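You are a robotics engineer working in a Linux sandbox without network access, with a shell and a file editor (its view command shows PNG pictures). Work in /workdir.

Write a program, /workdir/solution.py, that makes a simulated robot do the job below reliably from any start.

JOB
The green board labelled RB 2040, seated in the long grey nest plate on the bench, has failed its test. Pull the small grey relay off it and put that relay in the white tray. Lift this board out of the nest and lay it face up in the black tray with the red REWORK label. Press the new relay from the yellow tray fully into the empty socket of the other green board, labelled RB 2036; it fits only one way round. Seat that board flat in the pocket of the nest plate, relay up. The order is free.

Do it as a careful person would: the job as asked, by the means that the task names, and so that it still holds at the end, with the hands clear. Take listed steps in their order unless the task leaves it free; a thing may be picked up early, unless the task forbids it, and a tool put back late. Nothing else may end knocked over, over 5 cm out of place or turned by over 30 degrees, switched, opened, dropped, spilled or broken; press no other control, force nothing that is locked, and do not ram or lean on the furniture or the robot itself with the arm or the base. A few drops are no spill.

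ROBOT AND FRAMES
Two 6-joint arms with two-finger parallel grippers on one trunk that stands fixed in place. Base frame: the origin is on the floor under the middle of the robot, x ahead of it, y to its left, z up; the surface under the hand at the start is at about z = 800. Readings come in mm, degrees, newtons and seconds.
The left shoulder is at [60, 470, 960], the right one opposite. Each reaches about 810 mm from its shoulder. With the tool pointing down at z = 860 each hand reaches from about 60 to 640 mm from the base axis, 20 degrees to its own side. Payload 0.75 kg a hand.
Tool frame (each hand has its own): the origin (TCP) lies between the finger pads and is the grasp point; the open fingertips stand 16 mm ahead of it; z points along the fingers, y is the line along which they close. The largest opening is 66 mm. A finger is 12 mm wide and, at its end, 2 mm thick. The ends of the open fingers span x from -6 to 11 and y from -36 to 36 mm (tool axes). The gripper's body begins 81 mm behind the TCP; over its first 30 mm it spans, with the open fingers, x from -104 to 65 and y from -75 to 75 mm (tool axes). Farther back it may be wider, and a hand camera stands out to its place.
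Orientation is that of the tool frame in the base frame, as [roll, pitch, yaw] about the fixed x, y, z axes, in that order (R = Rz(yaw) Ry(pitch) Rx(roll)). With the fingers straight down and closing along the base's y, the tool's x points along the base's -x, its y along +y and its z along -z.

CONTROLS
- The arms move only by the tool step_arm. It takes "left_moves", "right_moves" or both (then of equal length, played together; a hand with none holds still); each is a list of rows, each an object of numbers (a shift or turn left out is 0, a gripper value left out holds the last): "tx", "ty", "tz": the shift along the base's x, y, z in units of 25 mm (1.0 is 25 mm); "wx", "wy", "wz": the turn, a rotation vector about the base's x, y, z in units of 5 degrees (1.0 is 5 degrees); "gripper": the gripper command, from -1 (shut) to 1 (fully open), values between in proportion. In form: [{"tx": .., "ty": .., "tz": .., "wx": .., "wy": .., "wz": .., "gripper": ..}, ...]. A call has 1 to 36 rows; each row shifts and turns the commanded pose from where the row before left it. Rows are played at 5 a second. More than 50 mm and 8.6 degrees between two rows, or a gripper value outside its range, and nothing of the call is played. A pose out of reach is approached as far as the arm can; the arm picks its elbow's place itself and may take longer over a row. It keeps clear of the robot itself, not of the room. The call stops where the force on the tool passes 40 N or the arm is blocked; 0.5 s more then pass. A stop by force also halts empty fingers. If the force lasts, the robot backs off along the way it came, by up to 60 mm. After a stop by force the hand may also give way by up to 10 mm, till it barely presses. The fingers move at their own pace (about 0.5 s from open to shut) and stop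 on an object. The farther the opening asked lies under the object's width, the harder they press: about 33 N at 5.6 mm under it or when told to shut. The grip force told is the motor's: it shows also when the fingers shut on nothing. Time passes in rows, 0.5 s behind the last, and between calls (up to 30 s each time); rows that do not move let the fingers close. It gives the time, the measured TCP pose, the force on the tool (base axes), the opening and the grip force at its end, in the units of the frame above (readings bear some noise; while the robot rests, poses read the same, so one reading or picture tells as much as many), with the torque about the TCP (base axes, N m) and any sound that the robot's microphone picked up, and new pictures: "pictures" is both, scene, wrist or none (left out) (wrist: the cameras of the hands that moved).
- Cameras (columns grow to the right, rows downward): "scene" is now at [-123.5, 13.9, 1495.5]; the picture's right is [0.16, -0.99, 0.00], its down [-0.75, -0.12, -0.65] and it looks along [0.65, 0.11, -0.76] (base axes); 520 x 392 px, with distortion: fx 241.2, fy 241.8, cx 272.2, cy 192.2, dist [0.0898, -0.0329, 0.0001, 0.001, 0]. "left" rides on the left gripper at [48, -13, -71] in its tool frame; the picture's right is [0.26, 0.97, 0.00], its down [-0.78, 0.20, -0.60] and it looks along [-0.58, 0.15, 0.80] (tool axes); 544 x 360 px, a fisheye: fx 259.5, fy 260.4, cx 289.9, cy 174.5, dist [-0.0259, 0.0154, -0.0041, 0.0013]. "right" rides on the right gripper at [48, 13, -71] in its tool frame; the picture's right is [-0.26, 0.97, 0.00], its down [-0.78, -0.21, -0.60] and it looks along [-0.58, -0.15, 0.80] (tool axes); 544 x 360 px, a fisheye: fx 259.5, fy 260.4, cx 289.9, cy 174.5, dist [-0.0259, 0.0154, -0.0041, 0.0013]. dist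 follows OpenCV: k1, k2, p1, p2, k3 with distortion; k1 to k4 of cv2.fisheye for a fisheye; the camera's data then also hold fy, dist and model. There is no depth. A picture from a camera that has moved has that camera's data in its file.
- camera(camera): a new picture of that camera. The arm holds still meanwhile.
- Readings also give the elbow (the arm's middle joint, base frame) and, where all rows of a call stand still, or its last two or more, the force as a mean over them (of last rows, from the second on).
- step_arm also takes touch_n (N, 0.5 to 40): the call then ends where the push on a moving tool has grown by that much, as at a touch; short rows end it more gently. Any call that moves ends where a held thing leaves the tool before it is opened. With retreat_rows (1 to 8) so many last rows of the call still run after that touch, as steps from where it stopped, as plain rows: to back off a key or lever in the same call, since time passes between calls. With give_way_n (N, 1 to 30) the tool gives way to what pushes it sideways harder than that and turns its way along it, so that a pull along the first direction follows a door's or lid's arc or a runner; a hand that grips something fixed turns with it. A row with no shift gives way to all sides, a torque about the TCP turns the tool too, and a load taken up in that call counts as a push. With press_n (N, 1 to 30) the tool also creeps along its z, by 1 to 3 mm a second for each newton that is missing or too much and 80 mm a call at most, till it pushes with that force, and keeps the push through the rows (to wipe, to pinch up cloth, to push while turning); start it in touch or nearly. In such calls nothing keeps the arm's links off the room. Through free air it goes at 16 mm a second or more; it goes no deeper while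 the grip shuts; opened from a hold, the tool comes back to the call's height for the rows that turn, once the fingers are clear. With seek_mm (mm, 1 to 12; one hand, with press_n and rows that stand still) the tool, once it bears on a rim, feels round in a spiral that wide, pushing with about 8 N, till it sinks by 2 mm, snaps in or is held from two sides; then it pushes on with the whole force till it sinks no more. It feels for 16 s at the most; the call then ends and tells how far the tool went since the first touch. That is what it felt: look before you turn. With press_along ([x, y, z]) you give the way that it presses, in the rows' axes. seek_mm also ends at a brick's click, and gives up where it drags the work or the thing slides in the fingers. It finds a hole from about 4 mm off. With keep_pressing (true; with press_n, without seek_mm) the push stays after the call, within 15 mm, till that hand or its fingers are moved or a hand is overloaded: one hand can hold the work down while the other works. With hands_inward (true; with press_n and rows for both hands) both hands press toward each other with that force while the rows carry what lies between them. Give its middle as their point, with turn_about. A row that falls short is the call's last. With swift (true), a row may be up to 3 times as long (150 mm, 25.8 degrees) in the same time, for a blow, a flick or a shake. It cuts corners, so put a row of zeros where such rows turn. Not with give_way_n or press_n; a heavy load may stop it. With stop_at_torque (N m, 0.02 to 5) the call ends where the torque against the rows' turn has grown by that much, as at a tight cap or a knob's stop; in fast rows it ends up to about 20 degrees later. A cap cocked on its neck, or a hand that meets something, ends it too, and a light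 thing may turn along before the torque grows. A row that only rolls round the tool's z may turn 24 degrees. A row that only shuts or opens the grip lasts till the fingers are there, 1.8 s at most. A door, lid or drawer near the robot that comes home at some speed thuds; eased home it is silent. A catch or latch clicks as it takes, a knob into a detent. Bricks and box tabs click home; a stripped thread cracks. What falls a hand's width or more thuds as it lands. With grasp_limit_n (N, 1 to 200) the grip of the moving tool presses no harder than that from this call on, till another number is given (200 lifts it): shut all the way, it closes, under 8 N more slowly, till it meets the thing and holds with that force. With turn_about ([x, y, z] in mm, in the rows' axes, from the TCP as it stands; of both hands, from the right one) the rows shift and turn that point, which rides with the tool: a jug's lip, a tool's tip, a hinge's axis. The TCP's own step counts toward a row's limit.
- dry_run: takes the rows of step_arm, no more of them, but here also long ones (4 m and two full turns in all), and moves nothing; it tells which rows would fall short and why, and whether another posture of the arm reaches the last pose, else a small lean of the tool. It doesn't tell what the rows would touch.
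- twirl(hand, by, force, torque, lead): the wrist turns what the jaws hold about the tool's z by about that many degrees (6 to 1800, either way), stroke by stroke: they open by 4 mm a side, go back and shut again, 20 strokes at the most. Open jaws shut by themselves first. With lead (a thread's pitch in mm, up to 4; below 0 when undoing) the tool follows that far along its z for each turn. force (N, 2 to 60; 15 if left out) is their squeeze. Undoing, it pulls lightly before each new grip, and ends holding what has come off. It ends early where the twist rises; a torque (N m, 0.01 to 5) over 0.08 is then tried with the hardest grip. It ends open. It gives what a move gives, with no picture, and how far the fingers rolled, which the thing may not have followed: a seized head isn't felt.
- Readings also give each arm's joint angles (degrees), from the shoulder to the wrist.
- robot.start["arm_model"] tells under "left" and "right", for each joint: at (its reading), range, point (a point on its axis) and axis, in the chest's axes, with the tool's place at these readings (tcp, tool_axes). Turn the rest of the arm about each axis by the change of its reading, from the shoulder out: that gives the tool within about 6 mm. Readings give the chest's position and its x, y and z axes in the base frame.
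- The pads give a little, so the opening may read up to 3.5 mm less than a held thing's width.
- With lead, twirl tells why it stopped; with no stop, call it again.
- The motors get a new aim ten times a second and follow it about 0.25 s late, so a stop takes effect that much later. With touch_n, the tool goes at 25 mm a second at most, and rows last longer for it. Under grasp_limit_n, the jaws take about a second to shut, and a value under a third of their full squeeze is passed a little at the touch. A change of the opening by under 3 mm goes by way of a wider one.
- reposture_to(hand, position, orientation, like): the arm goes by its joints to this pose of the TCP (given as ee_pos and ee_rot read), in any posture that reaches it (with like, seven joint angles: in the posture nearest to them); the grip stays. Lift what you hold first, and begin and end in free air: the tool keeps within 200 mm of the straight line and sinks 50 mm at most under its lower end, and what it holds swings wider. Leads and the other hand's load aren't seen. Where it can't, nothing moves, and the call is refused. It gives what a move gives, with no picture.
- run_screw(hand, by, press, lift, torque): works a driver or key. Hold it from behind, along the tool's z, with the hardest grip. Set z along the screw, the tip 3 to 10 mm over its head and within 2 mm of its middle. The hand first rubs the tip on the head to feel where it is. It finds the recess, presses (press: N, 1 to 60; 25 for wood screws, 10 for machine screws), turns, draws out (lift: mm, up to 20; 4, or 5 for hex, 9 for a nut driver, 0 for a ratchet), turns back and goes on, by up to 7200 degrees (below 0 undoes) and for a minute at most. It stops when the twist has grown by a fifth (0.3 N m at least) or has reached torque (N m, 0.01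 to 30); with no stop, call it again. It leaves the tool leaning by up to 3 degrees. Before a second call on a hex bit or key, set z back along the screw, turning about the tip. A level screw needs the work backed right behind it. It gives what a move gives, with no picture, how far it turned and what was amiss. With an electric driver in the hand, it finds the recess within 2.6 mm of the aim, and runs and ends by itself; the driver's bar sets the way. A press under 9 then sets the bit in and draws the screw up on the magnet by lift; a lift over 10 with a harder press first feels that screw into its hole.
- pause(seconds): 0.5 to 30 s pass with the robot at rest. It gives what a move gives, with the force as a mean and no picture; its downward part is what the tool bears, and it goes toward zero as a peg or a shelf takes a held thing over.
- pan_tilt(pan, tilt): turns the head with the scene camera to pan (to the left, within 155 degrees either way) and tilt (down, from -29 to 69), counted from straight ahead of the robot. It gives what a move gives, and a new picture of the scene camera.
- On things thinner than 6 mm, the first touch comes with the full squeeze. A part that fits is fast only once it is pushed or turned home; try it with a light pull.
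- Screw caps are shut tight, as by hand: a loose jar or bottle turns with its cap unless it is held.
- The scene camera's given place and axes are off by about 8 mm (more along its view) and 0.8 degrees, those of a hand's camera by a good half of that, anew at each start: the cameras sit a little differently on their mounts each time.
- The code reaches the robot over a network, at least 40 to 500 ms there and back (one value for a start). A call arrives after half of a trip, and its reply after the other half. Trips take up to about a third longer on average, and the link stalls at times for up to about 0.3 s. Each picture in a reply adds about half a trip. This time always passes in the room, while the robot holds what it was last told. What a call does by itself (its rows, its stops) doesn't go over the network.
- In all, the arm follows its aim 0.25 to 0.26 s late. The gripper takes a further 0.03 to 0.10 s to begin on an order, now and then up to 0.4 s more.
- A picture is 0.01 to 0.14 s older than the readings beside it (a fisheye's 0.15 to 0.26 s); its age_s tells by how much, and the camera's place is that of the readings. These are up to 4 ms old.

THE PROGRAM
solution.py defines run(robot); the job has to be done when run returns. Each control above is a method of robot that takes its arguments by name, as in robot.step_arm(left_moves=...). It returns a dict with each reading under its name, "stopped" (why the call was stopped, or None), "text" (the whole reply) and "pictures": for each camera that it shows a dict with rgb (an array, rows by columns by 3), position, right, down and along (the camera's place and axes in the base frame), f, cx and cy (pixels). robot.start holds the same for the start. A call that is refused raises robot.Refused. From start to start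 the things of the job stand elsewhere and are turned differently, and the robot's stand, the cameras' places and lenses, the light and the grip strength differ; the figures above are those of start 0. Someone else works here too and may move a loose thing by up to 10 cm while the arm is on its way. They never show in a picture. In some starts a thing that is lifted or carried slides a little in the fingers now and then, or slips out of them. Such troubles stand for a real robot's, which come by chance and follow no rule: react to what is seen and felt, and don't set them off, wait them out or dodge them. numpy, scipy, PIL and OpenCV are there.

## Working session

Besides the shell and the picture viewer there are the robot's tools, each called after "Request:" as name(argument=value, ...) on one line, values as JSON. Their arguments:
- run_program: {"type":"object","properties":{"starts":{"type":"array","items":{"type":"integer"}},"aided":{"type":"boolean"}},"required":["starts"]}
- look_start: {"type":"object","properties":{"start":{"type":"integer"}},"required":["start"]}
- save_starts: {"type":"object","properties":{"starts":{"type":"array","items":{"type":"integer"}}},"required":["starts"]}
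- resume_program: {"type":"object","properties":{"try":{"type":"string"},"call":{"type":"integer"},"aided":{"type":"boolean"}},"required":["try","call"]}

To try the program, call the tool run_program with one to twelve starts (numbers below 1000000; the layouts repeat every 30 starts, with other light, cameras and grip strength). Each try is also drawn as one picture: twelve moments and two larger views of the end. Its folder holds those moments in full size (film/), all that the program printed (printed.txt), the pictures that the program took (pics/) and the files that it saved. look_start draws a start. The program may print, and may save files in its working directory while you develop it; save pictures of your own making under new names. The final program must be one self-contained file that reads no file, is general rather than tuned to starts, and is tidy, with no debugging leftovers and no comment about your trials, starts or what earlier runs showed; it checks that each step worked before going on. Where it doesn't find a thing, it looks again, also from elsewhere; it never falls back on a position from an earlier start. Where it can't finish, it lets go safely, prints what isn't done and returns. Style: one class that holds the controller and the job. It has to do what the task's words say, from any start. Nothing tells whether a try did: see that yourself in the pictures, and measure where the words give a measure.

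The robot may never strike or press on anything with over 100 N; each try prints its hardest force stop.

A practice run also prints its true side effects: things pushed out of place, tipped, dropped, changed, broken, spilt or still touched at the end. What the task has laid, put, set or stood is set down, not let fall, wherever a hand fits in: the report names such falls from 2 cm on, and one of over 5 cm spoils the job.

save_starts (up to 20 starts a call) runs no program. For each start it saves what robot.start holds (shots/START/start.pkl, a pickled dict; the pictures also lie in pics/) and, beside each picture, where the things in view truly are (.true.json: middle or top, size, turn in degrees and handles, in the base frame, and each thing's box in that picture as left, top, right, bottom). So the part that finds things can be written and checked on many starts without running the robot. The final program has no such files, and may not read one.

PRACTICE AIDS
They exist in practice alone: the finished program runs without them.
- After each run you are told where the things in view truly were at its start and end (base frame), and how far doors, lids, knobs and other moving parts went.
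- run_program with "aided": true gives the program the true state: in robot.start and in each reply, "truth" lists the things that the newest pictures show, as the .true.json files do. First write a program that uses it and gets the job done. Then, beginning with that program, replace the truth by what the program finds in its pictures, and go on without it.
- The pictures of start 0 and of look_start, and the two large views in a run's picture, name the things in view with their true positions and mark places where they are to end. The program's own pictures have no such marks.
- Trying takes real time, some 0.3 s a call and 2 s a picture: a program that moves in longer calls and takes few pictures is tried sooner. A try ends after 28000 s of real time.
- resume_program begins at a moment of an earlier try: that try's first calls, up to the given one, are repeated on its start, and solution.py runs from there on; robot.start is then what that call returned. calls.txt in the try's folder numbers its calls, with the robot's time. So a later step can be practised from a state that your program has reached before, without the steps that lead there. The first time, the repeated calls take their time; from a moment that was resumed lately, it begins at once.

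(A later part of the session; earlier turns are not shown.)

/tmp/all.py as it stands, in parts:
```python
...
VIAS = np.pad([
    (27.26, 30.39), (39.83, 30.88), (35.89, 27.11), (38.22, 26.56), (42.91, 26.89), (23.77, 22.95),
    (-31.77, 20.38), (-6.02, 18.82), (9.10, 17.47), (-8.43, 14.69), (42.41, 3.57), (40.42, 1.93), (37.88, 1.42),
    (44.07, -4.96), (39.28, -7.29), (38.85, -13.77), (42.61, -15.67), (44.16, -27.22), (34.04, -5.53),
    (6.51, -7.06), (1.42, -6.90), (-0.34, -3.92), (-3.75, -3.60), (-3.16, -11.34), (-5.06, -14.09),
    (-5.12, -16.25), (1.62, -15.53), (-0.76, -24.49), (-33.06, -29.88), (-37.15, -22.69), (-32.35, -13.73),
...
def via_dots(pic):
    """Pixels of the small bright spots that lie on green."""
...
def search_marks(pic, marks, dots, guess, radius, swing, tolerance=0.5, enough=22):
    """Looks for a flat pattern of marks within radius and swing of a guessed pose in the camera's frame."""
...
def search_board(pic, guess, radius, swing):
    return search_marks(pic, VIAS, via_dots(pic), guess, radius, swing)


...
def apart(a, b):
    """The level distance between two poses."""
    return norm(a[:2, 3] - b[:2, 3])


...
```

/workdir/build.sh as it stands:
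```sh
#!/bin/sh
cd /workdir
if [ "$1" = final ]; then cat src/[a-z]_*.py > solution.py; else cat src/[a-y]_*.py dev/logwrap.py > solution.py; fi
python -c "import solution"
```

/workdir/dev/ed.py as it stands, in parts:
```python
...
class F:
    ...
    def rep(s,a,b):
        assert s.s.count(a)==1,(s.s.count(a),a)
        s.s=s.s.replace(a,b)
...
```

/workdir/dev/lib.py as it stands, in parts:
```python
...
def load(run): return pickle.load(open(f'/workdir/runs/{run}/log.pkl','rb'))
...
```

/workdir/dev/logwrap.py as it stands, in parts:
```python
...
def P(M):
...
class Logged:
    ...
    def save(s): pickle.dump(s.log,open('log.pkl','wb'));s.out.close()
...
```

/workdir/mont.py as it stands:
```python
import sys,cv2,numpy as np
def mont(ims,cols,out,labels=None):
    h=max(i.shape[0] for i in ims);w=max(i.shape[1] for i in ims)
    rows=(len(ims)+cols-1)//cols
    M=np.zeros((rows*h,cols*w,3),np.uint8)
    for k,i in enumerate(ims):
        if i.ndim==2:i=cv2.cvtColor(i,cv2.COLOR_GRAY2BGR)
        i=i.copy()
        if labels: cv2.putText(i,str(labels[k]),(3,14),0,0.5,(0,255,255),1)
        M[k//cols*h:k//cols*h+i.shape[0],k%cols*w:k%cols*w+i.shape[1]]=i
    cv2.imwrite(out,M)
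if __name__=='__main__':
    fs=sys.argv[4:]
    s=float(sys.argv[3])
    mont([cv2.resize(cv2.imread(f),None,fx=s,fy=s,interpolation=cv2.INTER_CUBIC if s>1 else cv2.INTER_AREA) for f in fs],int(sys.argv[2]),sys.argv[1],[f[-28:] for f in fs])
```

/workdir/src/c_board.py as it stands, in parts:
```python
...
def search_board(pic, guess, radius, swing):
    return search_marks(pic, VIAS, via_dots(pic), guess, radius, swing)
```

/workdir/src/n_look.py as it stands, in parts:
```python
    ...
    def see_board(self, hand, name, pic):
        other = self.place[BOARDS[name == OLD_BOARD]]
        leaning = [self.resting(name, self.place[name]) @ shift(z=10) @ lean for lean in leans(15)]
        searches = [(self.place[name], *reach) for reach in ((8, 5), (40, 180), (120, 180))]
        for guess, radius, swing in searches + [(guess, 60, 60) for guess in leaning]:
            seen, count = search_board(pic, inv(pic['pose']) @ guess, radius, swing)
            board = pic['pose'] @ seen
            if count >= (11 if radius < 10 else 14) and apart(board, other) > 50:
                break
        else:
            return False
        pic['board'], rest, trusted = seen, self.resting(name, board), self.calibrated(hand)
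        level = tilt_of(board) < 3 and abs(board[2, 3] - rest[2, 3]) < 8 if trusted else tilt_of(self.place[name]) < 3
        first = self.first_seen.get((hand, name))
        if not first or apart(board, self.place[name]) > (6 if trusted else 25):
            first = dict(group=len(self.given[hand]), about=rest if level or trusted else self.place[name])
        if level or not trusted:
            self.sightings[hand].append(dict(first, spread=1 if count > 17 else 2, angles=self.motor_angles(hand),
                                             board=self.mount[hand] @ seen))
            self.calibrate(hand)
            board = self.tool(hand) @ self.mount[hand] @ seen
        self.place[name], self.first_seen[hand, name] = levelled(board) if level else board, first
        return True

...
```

```bash
cd /workdir && cat src/m_ctrl.py src/o_plan.py
```

```text
# ---------------------------------------------------------------- the controller and the job

HANDS = ('left', 'right')
OTHER = dict(left='right', right='left')
PARKED = dict(left=hand_at((250, 450, 1000)), right=hand_at((250, -450, 1000)))
OLD_BOARD, NEW_BOARD, OLD_RELAY, NEW_RELAY = 'board RB 2040', 'board RB 2036', 'the old relay', 'the new relay'
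BOARDS = (OLD_BOARD, NEW_BOARD)
RELAY_OF = {OLD_BOARD: OLD_RELAY, NEW_BOARD: NEW_RELAY}
HIGHEST_SEAT = {OLD_BOARD: 2.0, NEW_BOARD: 0.85}         # a relay seen higher than this in its socket counts as loose
CRUISE = BENCH + 65                                      # fingertips at this height pass over everything
WIDE = 66.0
SEARCH = np.array(3 * [(0, 0)] + [(1, 0), (-1, 0), (0, 1), (0, -1), (1, 1), (-1, -1), (1, -1), (-1, 1)])
SAG = np.array([0, 0.11, 0.1, 0, 0, 0])                  # degrees for each mm that a degree lifts the fingertips
FRICTION = np.array([0.18, 0.1, 0.45, 0.2, 0.3, 0.15])   # degrees by which a moving joint trails its aim
LOAD_FRICTION = np.array([0, 0.12, 0, 0, 0, 0])
GIVE = np.array([0.5, 0.5, 0.5, 1.0, 1.0, 1.0])          # degrees for each N m


class RelayJob:
    """Drives both arms and does the job. A step that does not work raises RuntimeError and is tried again."""

    def __init__(self, robot):
        self.robot = robot
        self.now = dict(robot.start)
        chest = np.array(self.now['chest position'], float)
        self.chain = {h: arm_chain(self.now['arm_model'][h], chest) for h in HANDS}
        self.read = {h: self.reading(h) for h in HANDS}
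        self.command = {h: self.first_command(h) for h in HANDS}
        self.drift = {h: np.zeros((6, 2)) for h in HANDS}
        self.doubt = {h: np.tile(np.diag([0.3, 0.02]), (6, 1, 1)) for h in HANDS}
        self.offsets = {h: np.zeros(6) for h in HANDS}
        self.sightings = {h: [] for h in HANDS}
        self.given = {h: [] for h in HANDS}
        self.mount = {}
        self.place = {}                     # where each thing was last seen; a relay in a socket has no entry
        self.plugged = {OLD_BOARD}          # the boards that bear a relay
        self.held = {}                      # for each hand that holds a thing: its name, pose in the hand and width
        self.first_seen = {}                # for each hand and thing: how it first saw the thing since that last moved
        self.finished = set()               # the things that were seen in their final places
        self.missing = set()                # the things that were not where a hand last looked for them
        self.shunned = []                   # poses of the hands at which something went wrong
        self.way_out = {}                   # for a hand that is close to the other: the pose it came from
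        self.bare = np.zeros((len(BENCH_X), len(BENCH_Y)), np.float32)      # 1 where nothing lies on the bench
        self.skew = np.zeros(3)             # what the head's camera is off by

    # ------------------------------------------------------------ where the hands are

    def reading(self, hand):
        turn = Rotation.from_euler('xyz', self.now[hand + '_ee_rot'], degrees=True).as_matrix()
        return pose(turn, self.now[hand + '_ee_pos'])

    def first_command(self, hand):
        """A hand that points nearly down has sagged a little from a command to point straight down."""
        read = self.read[hand]
        upright = flat(*read[:3, 3] + [0, 0, 5], yaw_of(read) + 180) @ DOWN
        return upright if norm(between(read, upright)[3:]) < 4 else read

    def gap(self, hand):
        return self.now[hand + '_finger_gap']

    def motor_angles(self, hand):
        return inverse(self.chain[hand], self.read[hand])

    def angles(self, hand):
        return self.motor_angles(hand) + self.offsets[hand]

    def tool(self, hand):
        """The tool's true pose, as far as it is known."""
        return forward(self.chain[hand], self.angles(hand))[0]

    def tips(self, hand):
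        return apply(self.tool(hand), TIP)

    def calibrated(self, hand):
        return len(self.sightings[hand]) >= 3

    def calibrate(self, hand):
        """Fits the joints' offsets so that the boards that this hand saw lie flat, low and still."""
        chain, sightings = self.chain[hand], self.sightings[hand]
        groups = np.array([s['group'] for s in sightings])
        spread = np.array([s['spread'] for s in sightings])[:, None] * [0.8, 0.8, 0.8, 0.4, 0.4, 0.15]

        def misses(change):
            boards = [forward(chain, s['angles'] + self.offsets[hand] + change)[0] @ s['board'] for s in sightings]
            miss = np.array([between(s['about'], b) for s, b in zip(sightings, boards)])
            for group in set(groups):
                miss[groups == group] -= miss[groups == group].mean(0) * [0.95, 0.95, 0, 0, 0, 1]
            miss[:, 2] -= 0.9 * miss[:, 2].mean()
            return (miss / spread).ravel()

        def prior(change):
            return (self.offsets[hand] + change) / [0.8, 0.6, 0.9, 2.5, 1.5, 3.0] / 3

        self.offsets[hand] = self.offsets[hand] + solve(misses, 6, 3.0, prior, 5)

    # ------------------------------------------------------------ moving

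    def send(self, hand, commands, opening=None):
        """Plays commanded poses as rows; gives the reason if the robot stopped them."""
        rows, poses = [], [self.command[hand]]
        for command in commands:
            step = between(poses[-1], command)
            parts = int(max(norm(step[:3]) / 48, norm(step[3:]) / 8.3)) + 1
            values = np.r_[step[:3] / 25, step[3:] / 5] / parts
            for _ in range(parts):
                rows.append(dict(zip(('tx', 'ty', 'tz', 'wx', 'wy', 'wz'), values.tolist())))
                poses.append(moved(poses[-1], step / parts))
        if opening is not None:
            rows[0]['gripper'] = float(np.clip(2 * opening / WIDE - 1, -1, 1))
        for first in range(0, len(rows), 36):
            self.now = self.robot.step_arm(**{hand + '_moves': rows[first:first + 36]})
            self.read = {h: self.reading(h) for h in HANDS}
            row = re.search(r'row (\d+)', self.now['stopped'] or '')
            self.command[hand] = poses[:first + (int(row[1]) if row else 36) + 1][-1]
            stopped = self.now['stopped'] or next((key for key in self.now if 'out of reach' in key), None)
            if stopped:
                halted = OTHER[hand] if f'({OTHER[hand]} hand)' in stopped else hand
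                self.command[halted] = self.aim(halted, self.angles(halted))
                return stopped
        return None

    def aim(self, hand, angles, ways=0.0, force=(0, 0, 0)):
        """The command that brings the joints to these angles when they come these ways (-1 to 1) and push so."""
        slopes = forward(self.chain[hand], angles)[1]
        bias, extra = self.drift[hand].T
        friction = FRICTION + LOAD_FRICTION * abs(slopes[2])
        lead = SAG * slopes[2] + bias + np.clip(friction + extra, 0.5 * friction, 1.7 * friction) * ways
        lead = lead + GIVE * np.degrees(slopes.T @ force) / 1000
        return forward(self.chain[hand], angles - self.offsets[hand] + lead)[0]

    def learn(self, hand, miss, ways, travel):
        """A Kalman step on each joint's bias and friction, from how far short of its aim it came to rest."""
        for joint, doubt in enumerate(self.doubt[hand]):
            doubt += np.diag([0.002 + 0.004 * min(travel, 40), 0.0002 + 0.0002 * min(travel, 40)])
            effect = np.array([1, ways[joint]])
            gain = doubt @ effect / (effect @ doubt @ effect + (0.02 if abs(ways[joint]) > 0.9 else 0.3))
            self.drift[hand][joint] += gain * np.clip(miss[joint], -2, 2)
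            doubt -= np.outer(gain, effect @ doubt)

    def follow(self, hand, path, free=True, **options):
        """Follows rows of joint angles, leading each joint by its friction; in free air it learns from the miss."""
        last = np.clip((path[-1] - path[max(0, len(path) - 4)]) / 0.08, -1, 1)
        ways = np.r_[np.clip((path[2:] - path[:-2]) / 0.08, -1, 1), [last]]
        aims = [self.aim(hand, path[0], 0.8 * ways[0])] + [self.aim(hand, *row) for row in zip(path[1:], ways)]
        stopped = self.send(hand, aims + [aims[-1]] * 2 + [self.aim(hand, path[-1], 0.2 * last)], **options)
        if free and not stopped:
            self.learn(hand, path[-1] - self.angles(hand), last, abs(path[-1] - path[0]).max())
        return stopped

    def move(self, hand, goal, step=40.0, **options):
        """Takes the fingertips straight to the goal. The joints' friction can set off a stop, so it tries twice."""
        for pace in (step, step / 2):
            path = straight_path(self.chain[hand], self.tool(hand), goal, slacks=(1, 4))
            if path is None:
                raise RuntimeError(f'the {hand} hand cannot reach {np.round(goal[:3, 3])}')
            stopped = self.follow(hand, paced(self.chain[hand], path, pace), **options)
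            self.check_grip(hand)
            if not stopped or not options.get('free', True):
                return
        raise RuntimeError(f'the {hand} arm was stopped: {stopped}')

    def push(self, hand, newtons):
        """Builds up a downward push from where the hand rests, and keeps it; with zero, it eases off."""
        angles = self.angles(hand)
        self.send(hand, [self.aim(hand, angles, 0, (0, 0, -newtons * share)) for share in (0.3, 0.55, 0.8, 1, 1)])

    def set_fingers(self, hand, opening):
        self.send(hand, [self.command[hand]] * 3, opening)

    def check_grip(self, hand):
        load = self.held.get(hand)
        if load and self.gap(hand) < load['width'] - 6:
            self.place[load['name']] = self.resting(load['name'], self.tool(hand) @ self.held.pop(hand)['pose'])
            raise RuntimeError(f'{load["name"]} slipped out of the {hand} hand')

    def travel(self, hand, goal, opening=None):
        """Takes an empty hand to the goal by the first of several ways that is clear."""
        chain, start, obstacles = self.chain[hand], self.tool(hand), self.obstacles()

        def raised(tool, height):
            return shift(z=max(0.0, height - apply(tool, TIP)[2])) @ tool

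        def leg(a, b):
            path = straight_path(chain, a, b)
            return np.linspace(inverse(chain, a), inverse(chain, b), 81) if path is None else path

        ways = [[raised(start, h), *via, raised(goal, h)]
                for via in ([], [PARKED[hand]]) for h in (CRUISE, CRUISE + 50, CRUISE + 120)]
        for way in [[]] + ways:
            stops = [start, *way, goal]
            legs = [leg(a, b) for a, b in zip(stops, stops[1:]) if not np.allclose(a, b)]
            tools = np.array([forward(chain, angles)[0] for path in legs for angles in path[::4]])
            tips = ball_places(tools, TIP[None])[:, 0]
            astray = norm(tips[:, None, :2] - tips[[0, -1], :2], axis=2).min(1) > 15
            room = np.array([self.room(hand, tools, obstacles), self.elbow_room(hand, tools) - 35])
            needed = np.minimum(15, room[:, [0, -1]].min(1) - 3)
            if np.all(room.min(1) > needed) and not np.any(astray & (tips[:, 2] < CRUISE - 20)):
                rows = np.concatenate([legs[0][:1]] + [paced(chain, path, 35.0)[1:] for path in legs])
                stopped = self.follow(hand, rows, opening=opening)
                if stopped and norm(self.tips(hand) - tips[-1]) > 60:
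                    raise RuntimeError(f'the {hand} arm was stopped: {stopped}')
                return self.move(hand, goal, 8, opening=opening) if stopped else None
        raise RuntimeError(f'the {hand} hand has no clear way to {np.round(goal[:3, 3])}')

    def park(self, hand):
        if norm(between(self.tool(hand), PARKED[hand])) > 25:
            self.travel(hand, PARKED[hand])

    # ------------------------------------------------------------ planning

    def holder_of(self, name):
        return next((hand for hand, load in self.held.items() if load['name'] == name), None)

    def nearest_hand(self, place):
        ready = [hand for hand in HANDS if self.calibrated(hand)] or HANDS
        return min(ready, key=lambda hand: norm(self.chain[hand]['shoulder'] - place[:3, 3]))

    def in_tray(self, colour, place, points=((0, 0, 0),)):
        return bool(np.all(abs(apply(inv(self.place[colour]) @ place, points)[:, :2]) < TRAYS[colour][:2]))

    def in_nest(self, place):
        return apart(place, self.place['nest']) < 50

    def floor_at(self, place):
        """The height of what a thing at this place rests on."""
        if self.in_nest(place):
            return NESTED - BOARD_THICK
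        if np.all(abs((inv(self.place['nest']) @ place)[:3, 3] - PLATE_MIDDLE)[:2] < PLATE_HALF):
            return BENCH + PLATE_THICK
        return BENCH + TRAY_FLOOR * any(self.in_tray(colour, place) for colour in TRAYS)

    def resting(self, name, place):
        """The pose of a thing that lies flat at or under this place."""
        height = BOARD_THICK if name in BOARDS else RELAY_HIGH
        return flat(*place[:2, 3], self.floor_at(place) + height, yaw_of(place))

    def obstacles(self, *without):
        """Points on the things that stand on the bench."""
        shapes = {**TRAY_PARTS, 'nest': NEST_PARTS, OLD_BOARD: BOARD_PARTS, NEW_BOARD: BOARD_PARTS}
        points = [apply(self.place[name], shapes[name]) for name in shapes if name in self.place.keys() - without]
        return cKDTree(np.concatenate([np.zeros((1, 3))] + points))

    def room(self, hand, tools, obstacles):
        """The free distance around the hand at these poses: to things, bench, deck and the machine behind the nest."""
        balls = hand_balls(hand)
        places = ball_places(tools, balls)
        free = obstacles.query(places, distance_upper_bound=70)[0]
        free = np.minimum(free, places[..., 2] - BENCH + 30 * (balls[:, 2] > -40))
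        free = np.minimum(free, norm(np.maximum(places[..., ::2] - (DECK_FRONT, DECK_TOP), 0), axis=-1))
        if 'nest' in self.place:
            free = np.minimum(free, self.place['nest'][0, 3] + 160 - places[..., 0])
        return (free - balls[:, 3]).min(-1)

    def elbow_room(self, hand, tools):
        """The free distance to the other hand as it stands."""
        return hands_apart(**{hand: tools, OTHER[hand]: self.tool(OTHER[hand])})

    def strain(self, hand, tools, obstacles):
        """How awkward each of these poses is; infinite where it is out of reach or too tight."""
        angles = inverse(self.chain[hand], tools)
        spare = np.minimum(spare_angle(angles), spare_angle(inverse(self.chain[hand], shift(z=45) @ tools)))
        room = np.zeros(spare.shape)
        room[spare > 4] = self.room(hand, tools[spare > 4], obstacles)
        slant = np.degrees(np.arccos(np.clip(tools[..., 2, :3] @ (0.456, 0, -0.89), -1, 1)))
        cost = (excess(lean_of(tools), 30) + excess(slant - 50, 15) + excess(60 - angles[..., 2], 12)
                + excess(20 - spare, 10) + excess(18 - room, 6))
        for tool in self.shunned:
            cost += 4 * (turn_between(tools, tool) < 30) * (norm(tools[..., :3, 3] - tool[:3, 3], axis=-1) < 60)
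        return np.where(room > 4, cost, np.inf)

    def grips(self, name):
        """The ways to grip a thing, in its own frame, and the half size of what the fingers close on."""
        if name not in BOARDS:
            return RELAY_GRIPS, RELAY_HALF
        return (SEATED @ RELAY_GRIPS, RELAY_HALF) if name in self.plugged else (SOCKET_GRIPS, SOCKET_HALF)

    def goals(self, name):
        """The poses in which a thing may end."""
        if name == OLD_RELAY:
            spots = [self.place['white'] @ flat(x, y, TRAY_FLOOR + RELAY_HIGH, yaw)
                     for x, y in ((0, 0), (20, 0), (-20, 0), (0, 15), (0, -15)) for yaw in range(0, 360, 15)]
        elif name == OLD_BOARD:
            spots = [self.place['black'] @ flat(x, 0, TRAY_FLOOR + BOARD_THICK, yaw)
                     for x, yaw in grid((0, 25, -25, 50, -50), (0, 180))]
        else:
            spots = [self.place[NEW_BOARD] @ SEATED if name == NEW_RELAY else self.place['nest']]
        return np.array(spots)

    def free_spots(self, name):
        """Places where a thing can lie for a while: bare ones between the arms, and for the old board its tray."""
        area = BOARD_AREA * (1 if name in BOARDS else 0.5)
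        xs = np.arange(BENCH_X[0] + 100, self.place['nest'][0, 3] + 30, 20)
        spots = np.array([self.resting(name, shift(x, y)) for x, y in grid(xs, np.arange(-220, 221, 20))])
        spots = np.concatenate([spots @ spin(z=yaw) for yaw in range(0, 360, 30)])
        spots = spots[at_places(self.bare, ball_places(spots, 1.15 * area)).mean(1) > 0.98]
        points = ball_places(spots, area)
        room = self.obstacles(name).query(points, distance_upper_bound=30)[0].min(1)
        edges = [apply(self.place[board], BOARD_AREA) for board in BOARDS if board != name]
        edges = cKDTree(np.concatenate(edges + [apply(self.place['nest'], PLATE_EDGE)])[:, :2])
        spots = spots[(room > 16) & (edges.query(points[..., :2], distance_upper_bound=30)[0].min(1) > 13)]
        return np.r_[self.goals(name), spots] if name == OLD_BOARD else spots

    def carry_way(self, hand, name, in_hand, start, goal):
        """The lowest safe way of a held thing: the tool's poses above both ends, or None."""
        obstacles, board = self.obstacles(name), name in BOARDS
        line = cKDTree(np.linspace(start[:2, 3], goal[:2, 3], 50))
        passed = line.query(obstacles.data[:, :2])[0] < (80 if board else 40)
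        level = obstacles.data[passed, 2].max(initial=BENCH) + (18 if board else RELAY_HIGH + 12)
        level = max(level, goal[2, 3] + 15)
        for extra in (0, 12, 25, 40):
            ends = [shift(z=level + extra - end[2, 3]) @ end @ inv(in_hand) for end in (start, goal)]
            path = straight_path(self.chain[hand], *ends)
            if path is not None:
                tools = np.array([forward(self.chain[hand], angles)[0] for angles in path[::4]])
                if self.room(hand, tools, obstacles).min() > 10:
                    return ends
        return None

    def carry_costs(self, hand, name, grips, starts, goals):
        """For each start, goal and grip, how awkward it is to take a thing from the one to the other."""
        obstacles = self.obstacles(name)
        first, last = (self.strain(hand, ends[:, None] @ grips, obstacles) for ends in (starts, goals))
        if len(grips) == 1:
            first[:] = 0
        elif grips is SOCKET_GRIPS:
            first += excess(lean_of(grips) - 16, 6)         # leaning fingers get little hold on the low socket
        elif name not in BOARDS:
            first += 2 * abs(grips[:, 0, 1])                # a relay lies truer when it is gripped across
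        return first[:, None] + last + excess(turn_between(starts[:, None], goals), 150)[..., None]

    def least_costs(self, name, grips, starts, goals):
        """For each start and goal, the cost of the carry with the best hand and grip."""
        return np.min([self.carry_costs(hand, name, grips, starts, goals) for hand in HANDS], axis=(0, 3))

    def plan_carry(self, name, goals):
        """Hand, grip and target that bring a thing to one of the goals, or else to a spot from which it can go on."""
        grips, holder, spots = self.grips(name)[0], self.holder_of(name), self.free_spots(name)
        start = self.load_pose(holder) if holder else self.place[name]
        onward = self.least_costs(name, grips, spots, goals).min(1)
        direct = np.inf if name == NEW_RELAY and tilt_of(start) > 20 else 0
        targets, extra = np.r_[goals, spots], np.r_[np.full(len(goals), direct), onward + 6]
        options = []
        for hand, choice in [(holder, inv(self.held[holder]['pose'])[None])] if holder else product(HANDS, [grips]):
            cost = self.carry_costs(hand, name, choice, start[None], targets)[0] + extra[:, None]
            options += [(cost[i, g], hand, choice[g], i) for i, g in np.argwhere(np.isfinite(cost))]
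        for _, hand, grip, i in sorted(options, key=lambda option: option[0])[:300]:
            if self.carry_way(hand, name, inv(grip), start, targets[i]):
                return hand, grip, targets[i], i < len(goals)
        raise RuntimeError(f'no hand can take {name} to its place')

    def way_in(self, hand, goal, other):
        """The offset from which a hand can come straight to the goal, and how far it then stays from the other hand."""
        offsets = np.array([apply(spin(z=angle), (100, 0, 75)) for angle in range(0, 360, 15)])
        tools = np.array([[shift(*share * offset) @ goal for share in (0.25, 0.5, 0.75, 1)] for offset in offsets])
        room = hands_apart(**{hand: tools, OTHER[hand]: other})
        room *= spare_angle(inverse(self.chain[hand], tools)) > 1
        room *= self.room(hand, tools, self.obstacles(OLD_BOARD)) > 6
        best = np.argmax((room.mean(1) + room.min(1)) * (room.min(1) > 0))
        return offsets[best], room[best].min()

    def pull_spots(self):
        """The places where the old board could lie for the pull, and the cost of the detour over each."""
        board, grips, obstacles = self.place[OLD_BOARD], SEATED @ RELAY_GRIPS, self.obstacles(OLD_BOARD)
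        spots = np.concatenate([[board], self.free_spots(OLD_BOARD)])
        by_relay, by_socket = (np.hstack([self.strain(hand, spots[:, None] @ choice, obstacles) for hand in HANDS])
                               for choice in (grips, SOCKET_GRIPS))
        one_carry = self.least_costs(OLD_BOARD, grips, board[None], spots)[0]
        two_carries = 6 + ((one_carry[:, None] + by_relay).min(0) + by_relay).min(1)
        there = 4 + np.minimum(one_carry, two_carries) / 2
        there[0] = np.inf if tilt_of(board) > 4 else 12 * self.in_nest(board)      # it rocks on the sprung probes
        onward = 6 + self.least_costs(OLD_BOARD, SOCKET_GRIPS, spots, self.goals(OLD_BOARD)).min(1) / 2
        onward = np.minimum(onward, 40 + by_socket.min(1, initial=30))
        return spots, there + np.where([self.in_tray('black', spot) for spot in spots], 0, onward)

    def plan_pull(self):
        """Where the old board is to lie for the pull, the hand that pulls, its grip, and the other hand's hold."""
        (spots, detour), grips, obstacles = self.pull_spots(), SEATED @ RELAY_GRIPS, self.obstacles(OLD_BOARD)
        least, plan = np.inf, None
        for puller, holder in OTHER.items():
            pairs = pair_costs(puller, holder)
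            pull = self.carry_costs(puller, OLD_BOARD, RELAY_GRIPS, spots @ SEATED, self.goals(OLD_RELAY)[:24])
            pull = pull.min(1) + detour[:, None]
            for spot, costs in sorted(zip(spots, pull), key=lambda option: option[1].min()):
                if costs.min() >= least:
                    break
                cost = costs[:, None] + pairs + self.strain(holder, spot @ HOLDS, obstacles)
                for g, h in zip(*np.unravel_index(np.argsort(cost, axis=None)[:20], cost.shape)):
                    if cost[g, h] < least and self.way_in(holder, spot @ HOLDS[h], spot @ grips[g])[1] > 14:
                        least, plan = cost[g, h], (spot, puller, grips[g], HOLDS[h])
        if not plan:
            raise RuntimeError('both hands cannot get at the old board together')
        return plan
```

```bash
cd /workdir && cat dev/t95.py dev/replay.py dev/logwrap.py dev/sum.sh dev/sh.sh; ls runs | tail -15
```

```text
from replay import *
for run in sys.argv[1:]:
    L=load(run);r=Replay(L,12);j=RelayJob(r);sb=j.see_board
    def spy(hand,name,pic):
        g=inv(pic['pose'])@j.place[name];o=sb(hand,name,pic)
        if o:
            b=pic['board'];out=['%.1f'%turn_between(g,b),'h%.1f'%relay_height(pic)[0]];q=dict(pic)
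            for _ in range(3):
                q['board'],c=search_board(pic,q['board'],8,5);out+=['|',c,'%.1f'%turn_between(b,q['board']),'h%.1f'%relay_height(q)[0]]
            print(run,r.k,*out)
        return o
    j.see_board=spy
    try: j.work()
    except End: pass
from lib import *
import lib
class End(BaseException): pass
class Replay:
    class Refused(Exception): pass
    def __init__(s,L,last): s.L=L;s.k=0;s.start=L[0];s.last=last
    def __getattr__(s,name):
        def g(**kw):
            s.k+=1
            if s.k>s.last: raise End()
            if s.L[s.k]['fn']!=name: print('diverged at',s.k);raise End()
            return s.L[s.k]
        return g
if __name__=='__main__':
    L=load('033_start95');r=Replay(L,12);j=RelayJob(r)
    rh=lib.relay_height
    def spy(pic):
        o=rh(pic);print(r.k,o,np.round((pic['pose']@pic['board'])[:3,3],1));return o
    lib.relay_height=spy
    try: j.work()
    except End: pass


Trouble=RuntimeError
import pickle, traceback, time as _time
np.set_printoptions(precision=1,suppress=True,linewidth=200)
SHORT={'relay board':'OB','empty-socket board':'NB','weighing tray':'white','rework tray':'black','relay tray':'yellow'}
def P(M):
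    if isinstance(M,np.ndarray) and M.shape==(4,4):
        if M[2,2]<-0.3:
            d=M@shift(*TIP)@inv(DOWN);y,p,r=Rotation.from_matrix(d[:3,:3]).as_euler('ZYX',degrees=True);return 'H(%.1f,%.1f,%.1f y%.0f p%.0f r%.0f)'%(*d[:3,3],y,p,r)
        return '(%.1f,%.1f,%.1f y%.1f t%.1f)'%(*M[:3,3],yaw_of(M),tilt_of(M))
    if isinstance(M,np.ndarray): return str(M) if M.size<=6 else '..'
    if isinstance(M,(tuple,list)): return ' '.join(P(m) for m in M)
    if isinstance(M,dict) or M is None: return ''
    if isinstance(M,float): return '%.2f'%M
    return str(M).replace('board RB 2040','OB').replace('board RB 2036','NB')
class Logged:
    def __init__(s,robot):
        s.r=robot;s.start=robot.start;s.Refused=robot.Refused;s.log=[dict(robot.start,fn='start')];s.truth={};s.job=None;s.out=open('dbg.txt','w');s.take(robot.start)
    def take(s,o):
        rel=sorted((*t['centre'],t['yaw'],t['tilt']) for t in o.get('truth') or [] if t['name']=='plug-in relay')
        for t in o.get('truth') or []:
            n=SHORT.get(t['name'])
            if n:
                v=(*t.get('centre',t.get('top'))[:2+(n in('OB','NB'))],t['yaw'],t.get('tilt',0))
                if n not in s.truth or abs(np.subtract(v,s.truth[n])).max()>1.5: s.say('   TRUE',n,' '.join('%g'%x for x in v));s.truth[n]=v
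        known=s.truth.setdefault('relays',[])
        for v in rel:
            if not any(abs(np.subtract(v,k)).max()<1.5 for k in known): known.append(v);s.say('   TRUE relay',' '.join('%g'%x for x in v))
    def say(s,*a):
        print(len(s.log)-1,*a,file=s.out);s.out.flush()
    def __getattr__(s,name):
        f=getattr(s.r,name)
        def g(**kw):
            o=f(**kw)
            d=dict(o,fn=name,kw=kw,stack=[f.name for f in traceback.extract_stack()[-14:-1] if f.name!='traced'])
            if s.job is not None: d['state']=pickle.dumps({k:v for k,v in s.job.__dict__.items() if k not in('robot','now','bare') and not callable(v)})
            s.log.append(d);s.take(o)
            if o.get('stopped'): s.say('STOP',o['stopped'],d['stack'][-5:])
            for k in o:
                if 'hear' in k or 'reach' in k or 'note' in k: s.say('NOTE',k,o[k])
            return o
        return g
    def save(s): pickle.dump(s.log,open('log.pkl','wb'));s.out.close()
def trace(j,r,name,after=lambda *a:''):
    f=getattr(j,name,None)
    if f is None: return
    def traced(*a,**k):
        try: o=f(*a,**k)
        except Trouble as e:
            if not hasattr(e,'told'): e.told=1;r.say('TROUBLE',name,e)
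            raise
        r.say(name,P(a),'->',P(o),P(after(*a)));return o
    setattr(j,name,traced)
def traces(j,r):
    for n in 'survey plan_pull plan_carry look_over locate set_aside relay_offset let_go remove_old_relay rework_old_board fit_new_relay seat_new_board find_mount seat_offset'.split(): trace(j,r,n)
    for n in('move','travel'): trace(j,r,n,lambda h,G,*a:(between(G@shift(*TIP),j.tool(h)@shift(*TIP)),'F',np.array(j.now[h+'_wrist_force']).round().astype(int)))
    trace(j,r,'see',lambda h,n,*a:j.place[n])
    trace(j,r,'see_load',lambda h:(j.load_pose(h),inv(j.held[h]['pose']),j.gap(h)))
    trace(j,r,'pick',lambda h,*a:j.gap(h));trace(j,r,'nudge',lambda h,*a:j.tool(h))
def run(robot):
    r=Logged(robot);j=RelayJob(r);r.job=j;traces(j,r)
    try: j.work()
    except Exception: r.say(traceback.format_exc());raise
    finally: r.save()
#!/bin/sh
# short summary of a run batch
for d in /workdir/runs/$1_start*; do echo "== $(basename $d) calls $(tail -1 $d/dbg.txt | cut -d' ' -f1) off $(grep -c relay_offset $d/dbg.txt) seat $(grep -c seat_offset $d/dbg.txt) last $(grep seat_offset $d/dbg.txt | tail -1 | cut -d'>' -f2)"; grep -E "TROUBLE|STOP|NOTE|Error|DROP" $d/dbg.txt | grep -vE "heard (snap|pop)$" | cut -c1-${2:-170} | head -${3:-8}; done
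#!/bin/sh
awk -v a=$2 -v b=$3 '$1>=a && $1<=b' /workdir/runs/$1/dbg.txt | grep -E "${4:-.}" | sed -E 's/ +/ /g; s/\[ ?([^ ]+ [^ ]+ [^ ]+) [^]]*\] F/[\1] F/' | cut -c1-${5:-140}
032_start80
032_start81
032_start82
033_start101
033_start84
033_start86
033_start90
033_start91
033_start92
033_start93
033_start94
033_start95
033_start96
033_start97
033_start99
```

```bash
cd /workdir/dev && cat ed.py && cat > e34.py <<'EOF'
from ed import *
with F('board') as f:
    f.rep('''    return search_marks(pic, VIAS, via_dots(pic), guess, radius, swing)
''','''    return search_marks(pic, VIAS, via_dots(pic), guess, radius, swing)


def settle_board(pic, seen, count):
    """Repeats a fit from its own result, since each fit keeps a part of the tilt that it began with."""
    for _ in range(2):
        seen, count = max(search_board(pic, seen, 8, 5), (seen, count), key=lambda fit: fit[1])
    return seen, count
''')
with F('look') as f:
    f.rep('''            board = pic['pose'] @ seen
            if count >= (11 if radius < 10 else 14) and apart(board, other) > 50:
                break
        else:
            return False
''','''            if count >= (11 if radius < 10 else 14) and apart(pic['pose'] @ seen, other) > 50:
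                break
        else:
            return False
        seen, count = settle_board(pic, seen, count)
        board = pic['pose'] @ seen
''')
EOF
python e34.py && cd .. && ./build.sh && cd dev && python t95.py 033_start95 033_start93 033_start92 033_start91
```

```text
import re
class F:
    def __init__(s,n):
        import glob
        s.p=glob.glob(f'/workdir/src/*_{n}.py')[0];s.s=open(s.p).read()
    def __enter__(s): return s
    def __exit__(s,t,*a):
        if t is None: open(s.p,'w').write(s.s)
    def rep(s,a,b):
        assert s.s.count(a)==1,(s.s.count(a),a)
        s.s=s.s.replace(a,b)
    def fn(s,name,new):
        m=re.search(r'^( *)def %s\('%name,s.s,re.M);assert m,name
        e=re.compile(r'\n\n+(?= {0,%d}\S)|\n*\Z'%len(m[1])).search(s.s,m.end())
        s.s=s.s[:m.start()]+new.strip('\n')+s.s[e.start():] if new.strip() else s.s[:m.start()]+s.s[e.end():]
033_start95 7 7.3 h0.1 | 25 0.0 h0.1 | 25 0.0 h0.1 | 25 0.0 h0.1
033_start95 9 0.5 h0.2 | 24 0.0 h0.2 | 24 0.0 h0.2 | 24 0.0 h0.2
033_start95 11 0.2 h0.1 | 26 0.0 h0.1 | 26 0.0 h0.1 | 26 0.0 h0.1
033_start93 7 6.6 h0.1 | 25 0.0 h0.1 | 25 0.0 h0.1 | 25 0.0 h0.1
033_start93 9 1.5 h0.1 | 22 0.0 h0.1 | 22 0.0 h0.1 | 22 0.0 h0.1
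033_start93 11 0.2 h0.1 | 25 0.0 h0.1 | 25 0.0 h0.1 | 25 0.0 h0.1
033_start92 8 2.6 h0.0 | 25 0.0 h0.0 | 25 0.0 h0.0 | 25 0.0 h0.0
033_start92 10 0.6 h0.2 | 28 0.0 h0.2 | 28 0.0 h0.2 | 28 0.0 h0.2
033_start92 12 0.2 h-0.1 | 36 0.0 h-0.1 | 36 0.0 h-0.1 | 36 0.0 h-0.1
033_start91 7 3.2 h-0.0 | 29 0.0 h-0.0 | 29 0.0 h-0.0 | 29 0.0 h-0.0
033_start91 9 1.3 h0.1 | 29 0.0 h0.1 | 29 0.0 h0.1 | 29 0.0 h0.1
033_start91 11 0.2 h0.2 | 25 0.0 h0.2 | 25 0.0 h0.2 | 25 0.0 h0.2
```

```bash
cd /workdir/dev && grep -nE "TROUBLE|TRUE|look_over|STOP|NOTE|survey|plan_" ../runs/033_start92/dbg.txt | cut -c1-170 | head -60
```

```text
1:0    TRUE OB 550 181 816 90 0
2:0    TRUE white 370 181 90 0
3:0    TRUE black 380 -39 90 0
4:0    TRUE NB 315 413 806 -101 0
5:0    TRUE yellow 480 461 90 0
6:0    TRUE relay 495 436 810 90 0
7:0    TRUE relay 546 199 820 90 0
19:12 survey  ->  
21:15 look_over  -> False 
23:15 plan_pull  -> (381.8,14.1,805.6 y90.0 t0.0) left H(18.0,4.0,10.3 y0 p40 r0) H(-12.0,22.0,0.0 y120 p25 r0) 
25:15 plan_carry OB .. -> left H(18.0,4.0,8.7 y90 p8 r0) (381.8,14.1,805.6 y90.0 t0.0) True 
34:25    TRUE OB 550 179 855 90 0
35:25    TRUE relay 546 197 859 90 0
37:26    TRUE OB 381 14 858 90 0
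38:26    TRUE relay 378 32 862 90 0
40:28 look_over  -> True 
41:28 TROUBLE remove_old_relay things on the bench have been moved
42:29    TRUE OB 382 14 861 90 0
43:29    TRUE relay 378 32 864 90 0
45:30    TRUE OB 550 179 858 90 0
46:30    TRUE relay 546 197 862 90 0
49:33    TRUE OB 550 180 827 90 0
50:33    TRUE relay 546 198 831 90 0
52:34    TRUE OB 549 180 816 90 0
59:41 look_over  -> True 
67:47 plan_pull  -> (381.8,14.1,805.6 y90.0 t0.0) left H(18.0,4.0,10.3 y0 p40 r0) H(-12.0,22.0,0.0 y120 p25 r0) 
69:47 plan_carry OB .. -> left H(18.0,4.0,8.7 y-90 p-8 r0) (381.8,14.1,805.6 y90.0 t0.0) True 
76:55    TRUE OB 544 183 819 90 0
77:55    TRUE relay 540 201 823 90 0
78:55 STOP stopped in row 12 (left hand): the held thing left the tool; the commanded pose is now the measured one ['take_over', 'carry', 'move', 'follow', 'send']
79:55 TROUBLE move board RB 2040 slipped out of the left hand
81:57 look_over  -> False 
92:65 plan_carry the new relay .. -> left H(0.0,0.0,-5.4 y0 p16 r0) (316.0,393.4,814.7 y-100.7 t0.0) True 
101:74    TRUE relay 496 437 835 90 1
103:75    TRUE relay 333 401 835 -81 1
104:76    TRUE relay 314 396 835 -100 1
106:77 look_over  -> False 
110:79    TRUE relay 316 394 827 -101 1
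115:81    TRUE relay 315 394 822 -101 0
117:82    TRUE relay 317 395 809 -101 1
118:82 NOTE heard snap
123:84    TRUE NB 317 413 806 -101 0
124:86    TRUE NB 318 413 813 -102 1
125:86    TRUE relay 319 395 816 -101 1
130:88    TRUE NB 319 413 806 -101 0
131:88    TRUE relay 320 394 809 -101 0
145:100 look_over  -> False 
146:100 TROUBLE seat_new_board the old board is not known to be out of the nest
147:101 look_over  -> False 
148:101 TROUBLE seat_new_board the old board is not known to be out of the nest
149:102 look_over  -> False 
157:108 plan_pull  -> (381.8,14.1,805.6 y90.0 t0.0) left H(18.0,4.0,10.3 y0 p40 r0) H(-12.0,22.0,0.0 y120 p25 r0) 
159:108 plan_carry OB .. -> left H(18.0,4.0,7.9 y0 p8 r0) (381.8,14.1,805.6 y90.0 t0.0) True 
166:115    TRUE OB 543 185 854 90 1
167:115    TRUE relay 539 202 858 90 0
169:116    TRUE OB 383 14 862 90 0
171:118 look_over  -> False 
172:119    TRUE relay 380 31 866 90 0
174:120    TRUE OB 382 15 821 90 0
175:120    TRUE relay 378 33 825 90 0
```

```bash
cd /workdir/dev && cat lib.py | head -30 && cat > t92.py <<'EOF'
from lib import *
import pickle
L=load('033_start92')
for k in (27,29,41,42,58):
    s=pickle.loads(L[k]['state'])
    print(k,{n[:9]+n[-2:]:P(p) for n,p in s['place'].items()})
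from PIL import Image
im=np.hstack([L[k]['pictures']['scene']['rgb'] for k in (15,28,41)])
Image.fromarray(im).save('/workdir/view/a.png')
EOF
python t92.py
```

```text
import os;os.environ['OPENBLAS_NUM_THREADS']='1'
import glob,pickle,sys,json,time
sys.path.insert(0,'/workdir')
from mont import mont
_s=''.join(open(_f).read() for _f in sorted(glob.glob('/workdir/src/[a-y]_*.py')));open('/tmp/all.py','w').write(_s);exec(compile(_s,'/tmp/all.py','exec'))
np.set_printoptions(precision=2,suppress=True,linewidth=200)
Trouble=RuntimeError
def load(run): return pickle.load(open(f'/workdir/runs/{run}/log.pkl','rb'))
def gam(im,g=0.65): return (255*(np.clip(im,0,255)/255.)**g).astype('uint8')
def bgr(im): return np.ascontiguousarray(im[...,::-1])
def campose(c): return pose(np.c_[c['right'],c['down'],c['along']],c['position'])
def tool(o,h): return pose(Rotation.from_euler('xyz',o[h+'_ee_rot'],degrees=True).as_matrix(),o[h+'_ee_pos'])
def ortho(M): return pose(Rotation.from_matrix(M[:3,:3]).as_matrix(),M[:3,3])
def up(c,s=2,g=0.65): return cv2.resize(bgr(gam(c['rgb'],g)),None,fx=s,fy=s,interpolation=cv2.INTER_CUBIC)
def dots(im,uv,s=2,col=(0,0,255),r=1):
    for u in np.reshape(uv,(-1,2)):cv2.circle(im,tuple(np.round((u+.5)*s-.5).astype(int).tolist()),r,col,-1)
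def rect(c,M,x0,x1,y0,y1,res,z=0,img=None):
    X,Y=np.meshgrid(np.arange(x0,x1+1e-6,res),np.arange(y1,y0-1e-6,-res))
    return sample(c['rgb'] if img is None else img,project(c,apply(M,np.stack([X,Y,X*0+z],-1))),cv2.INTER_CUBIC)
def plot(series,title='',W=750,H=230):
    im=np.full((H,W,3),255,np.uint8);lo=min(np.nanmin(s) for s in series);hi=max(np.nanmax(s) for s in series)+1e-6
    st=10**np.floor(np.log10((hi-lo)/2));st*=[1,2,5][int((hi-lo)/st>8)+int((hi-lo)/st>16)]
    Y=lambda v:int(H-10-(v-lo)/(hi-lo)*(H-20));n=max(len(s) for s in series);X=lambda i:int(45+i*(W-50)/n)
    for v in np.arange(np.ceil(lo/st)*st,hi,st):cv2.line(im,(45,Y(v)),(W,Y(v)),(220,220,220));cv2.putText(im,'%g'%round(v,3),(0,Y(v)+4),0,.4,(0,0,0))
    for i in range(0,n,10):cv2.line(im,(X(i),0),(X(i),H),(230,230,230))
    for s,c in zip(series,[(200,0,0),(0,0,220),(0,150,0),(0,150,200),(150,0,150),(0,0,0)]):cv2.polylines(im,[np.array([(X(i),Y(v)) for i,v in enumerate(s)])],False,c,1,cv2.LINE_AA)
    cv2.putText(im,title,(50,14),0,.5,(0,0,0));return im
def handpic(L,k,h=None):
    """picture k with pose/open from the job state after it"""
    o=L[k];h=h or [x for x in HANDS if x in o['pictures']][0];st=pickle.loads(L[min(k+1,len(L)-1)]['state'])Traceback (most recent call last):
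  File "/workdir/dev/t92.py", line 6, in <module>
    print(k,{n[:9]+n[-2:]:P(p) for n,p in s['place'].items()})
                          ^
NameError: name 'P' is not defined
```

View /workdir/view/a.png

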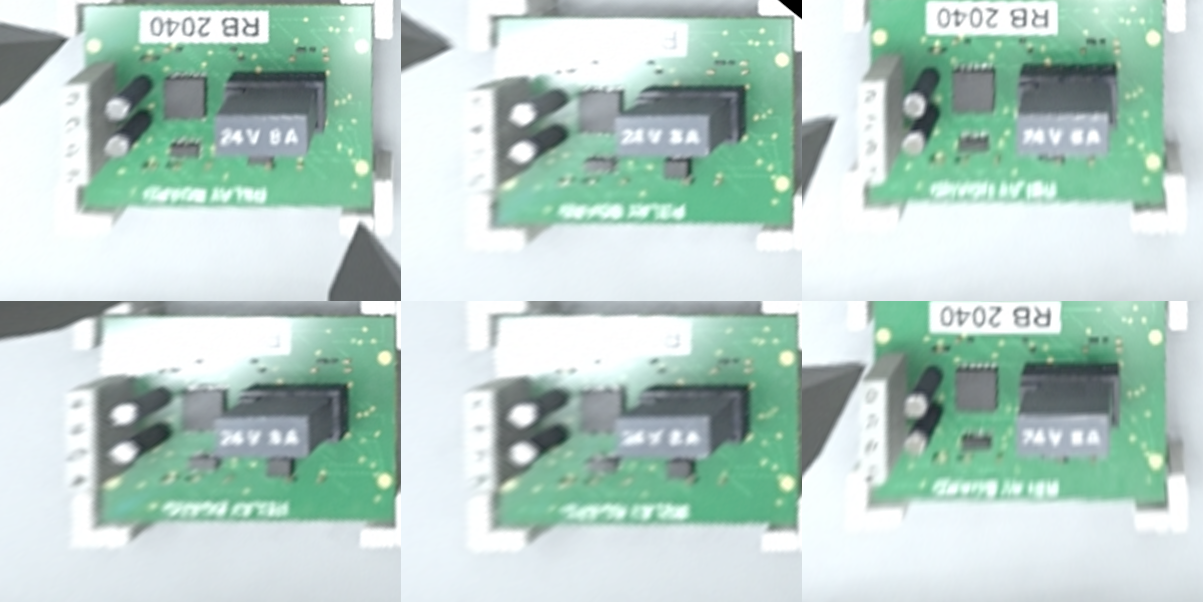

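```bash
cd /workdir/dev && sed -i 's/P(p)/np.round(np.r_[p[:2,3],yaw_of(p)]).astype(int).tolist()/' t92.py && python t92.py
```

```text
27 {'whitete': [379, 182, 90], 'blackck': [382, -36, 90], 'yellowow': [492, 459, 90], 'board RB 36': [322, 407, 78], 'board RB 40': [551, 181, 91], 'nestst': [551, 179, 90], 'the new ray': [492, 459, 90]}
29 {'whitete': [332, 165, 90], 'blackck': [382, -36, 90], 'yellowow': [492, 459, 90], 'board RB 36': [322, 407, 78], 'board RB 40': [551, 181, 91], 'nestst': [551, 179, 90], 'the new ray': [492, 459, 90]}
41 {'whitete': [332, 165, 90], 'blackck': [382, -36, 90], 'yellowow': [492, 459, 90], 'board RB 36': [322, 407, 78], 'board RB 40': [550, 179, 90], 'nestst': [551, 179, 90], 'the new ray': [492, 459, 90]}
42 {'whitete': [378, 180, 90], 'blackck': [382, -36, 90], 'yellowow': [492, 459, 90], 'board RB 36': [322, 407, 78], 'board RB 40': [550, 179, 90], 'nestst': [551, 179, 90], 'the new ray': [492, 459, 90]}
58 {'whitete': [378, 180, 90], 'blackck': [382, -36, 90], 'yellowow': [492, 459, 90], 'board RB 36': [322, 407, 78], 'board RB 40': [551, 179, 90], 'nestst': [551, 179, 90], 'the new ray': [492, 459, 90]}
```

View /workdir/view/a.png

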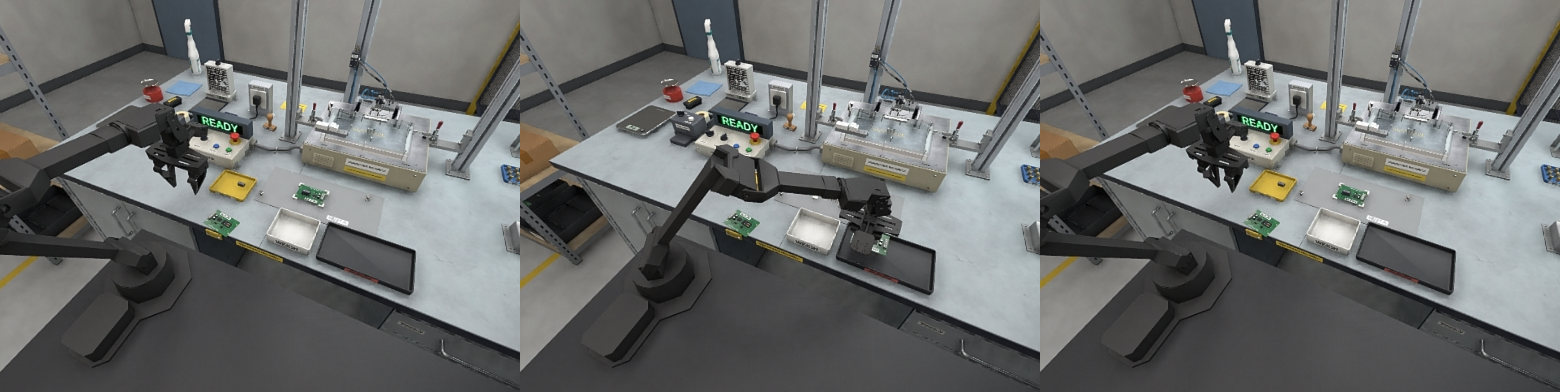

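```bash
cd /workdir && cat src/c_scene.py; sed -n 30,60p dev/lib.py
```

```text
# ---------------------------------------------------------------- the bench, as the head's camera sees it

BENCH = 800.0
BENCH_CELL = 2.5
BENCH_X, BENCH_Y = np.arange(120, 760, BENCH_CELL), np.arange(-680, 700, BENCH_CELL)
FARTHEST = 680.0                      # no hand reaches farther ahead
TRAY_FLOOR = 4.0
TRAYS = dict(white=(70, 60, 35), black=(130, 70, 22), yellow=(70, 60, 18))     # half length, half width, height
OUTLINES = dict(white=(68, 58, 35), black=(127, 70, 14), yellow=(68, 60, 12), green=(47, 32, 4))
UNSEEN = 0.3                          # what a hidden stretch of an outline counts for


def top_view(pic, image, height):
    points = apply(inv(pic['pose']), grid(BENCH_X, BENCH_Y, [BENCH + height]))
    return sample(image, project(pic, points).reshape(len(BENCH_X), len(BENCH_Y), 2))


def at_places(view, points):
    """A top view's values at these points of the base frame."""
    return sample(view, (points[..., 1::-1] - [BENCH_Y[0], BENCH_X[0]]) / BENCH_CELL)


def colour_maps(pic):
    """For each colour, a picture that is high on it; a step of 1 is a clear edge."""
    rgb = pic['rgb'].astype(np.float32)
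    bench = top_view(pic, rgb, 0).reshape(-1, 3)
    bench = np.median(bench[bench.sum(1) > np.median(bench.sum(1))], axis=0)
    tint = np.log(rgb / bench + 0.1)
    red, green, blue = np.moveaxis(tint, -1, 0)
    return dict(white=np.maximum(tint.min(2) + red - 0.15, -0.8) / 0.06, black=-np.minimum(green, -0.15) / 0.25,
                yellow=np.maximum(np.minimum(red, green) - blue, 0.15) / 0.2,
                green=np.clip(green - np.maximum(red, blue - 0.05), 0.02, 0.3) / 0.06,
                bare=((blur(green, 0.8) > -0.35) & (np.ptp(tint, axis=2) < 0.2)).astype(np.float32) * pic['open'])


def outline_scores(pic, colour):
    """How well the outline of the thing of this colour shows around each place of the bench, and at which yaw."""
    *half, height = OUTLINES[colour]
    half = np.round(np.divide(half, BENCH_CELL)).astype(int)
    top = top_view(pic, np.where(pic['open'] > 0, pic['colours'][colour], np.nan).astype(np.float32), height)
    size, middle = int(norm(top.shape)), np.array(top.shape[::-1]) / 2
    yaws, scores = np.arange(0, 180, 3.0), []
    for yaw in yaws:
        turn = cv2.getRotationMatrix2D(tuple(middle), -yaw, 1)
        turn[:, 2] += size / 2 - middle
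        view, sides = cv2.warpAffine(top, turn, (size, size)), []
        for axis, way in grid((0, 1), (1, -1)):
            rise = view - np.roll(view, -4 * way, axis)
            if colour == 'white':
                rise = np.minimum(rise, np.maximum(view - np.roll(view, 3 * way, axis), np.minimum(view, 0.5)))
            rise = cv2.dilate(cv2.patchNaNs(np.clip(rise, 0, 1), UNSEEN), np.ones(np.roll((3, 1), axis)))
            stretch = tuple(np.roll((2 * half[1 - axis] - 3, 3), axis).tolist())
            sides.append(np.roll(cv2.blur(rise, stretch), -way * half[axis], axis))
        score = sum(sides) / 6 + np.minimum.reduce(sides) / 3
        scores.append(cv2.warpAffine(score, turn, top.shape[::-1], flags=cv2.WARP_INVERSE_MAP | cv2.INTER_LINEAR))
    scores = ndimage.gaussian_filter(np.array(scores), (0.6, 1, 1), mode='wrap')
    return scores.max(0), yaws[scores.argmax(0)]


def best_outlines(scores, yaws):
    """The places where the scores peak: (pose, score), best first."""
    peaks = np.argwhere((scores == cv2.dilate(scores, np.ones((45, 45)))) & (scores > UNSEEN + 0.05))
    found = [(flat(BENCH_X[i], BENCH_Y[j], BENCH, yaws[i, j]), scores[i, j]) for i, j in peaks if BENCH_X[i] < FARTHEST]
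    return sorted(found, key=lambda f: -f[1])


    o=L[k];h=h or [x for x in HANDS if x in o['pictures']][0];st=pickle.loads(L[min(k+1,len(L)-1)]['state'])
    c=dict(o['pictures'][h]);prev=[p for p in L[:k+1] if h+'_ee_pos' in p][-1]
    if h not in st['mount']: return None
    ch=st['chain'][h];read=given_pose(c)@inv(mean_pose(st['given'][h]))
    c['pose']=forward(ch,inverse(ch,read)+st['offsets'][h])[0]@st['mount'][h];c['open']=open_view(c,st['mount'][h],prev[h+'_finger_gap']);c['st']=st;c['hand']=h
    return c
```

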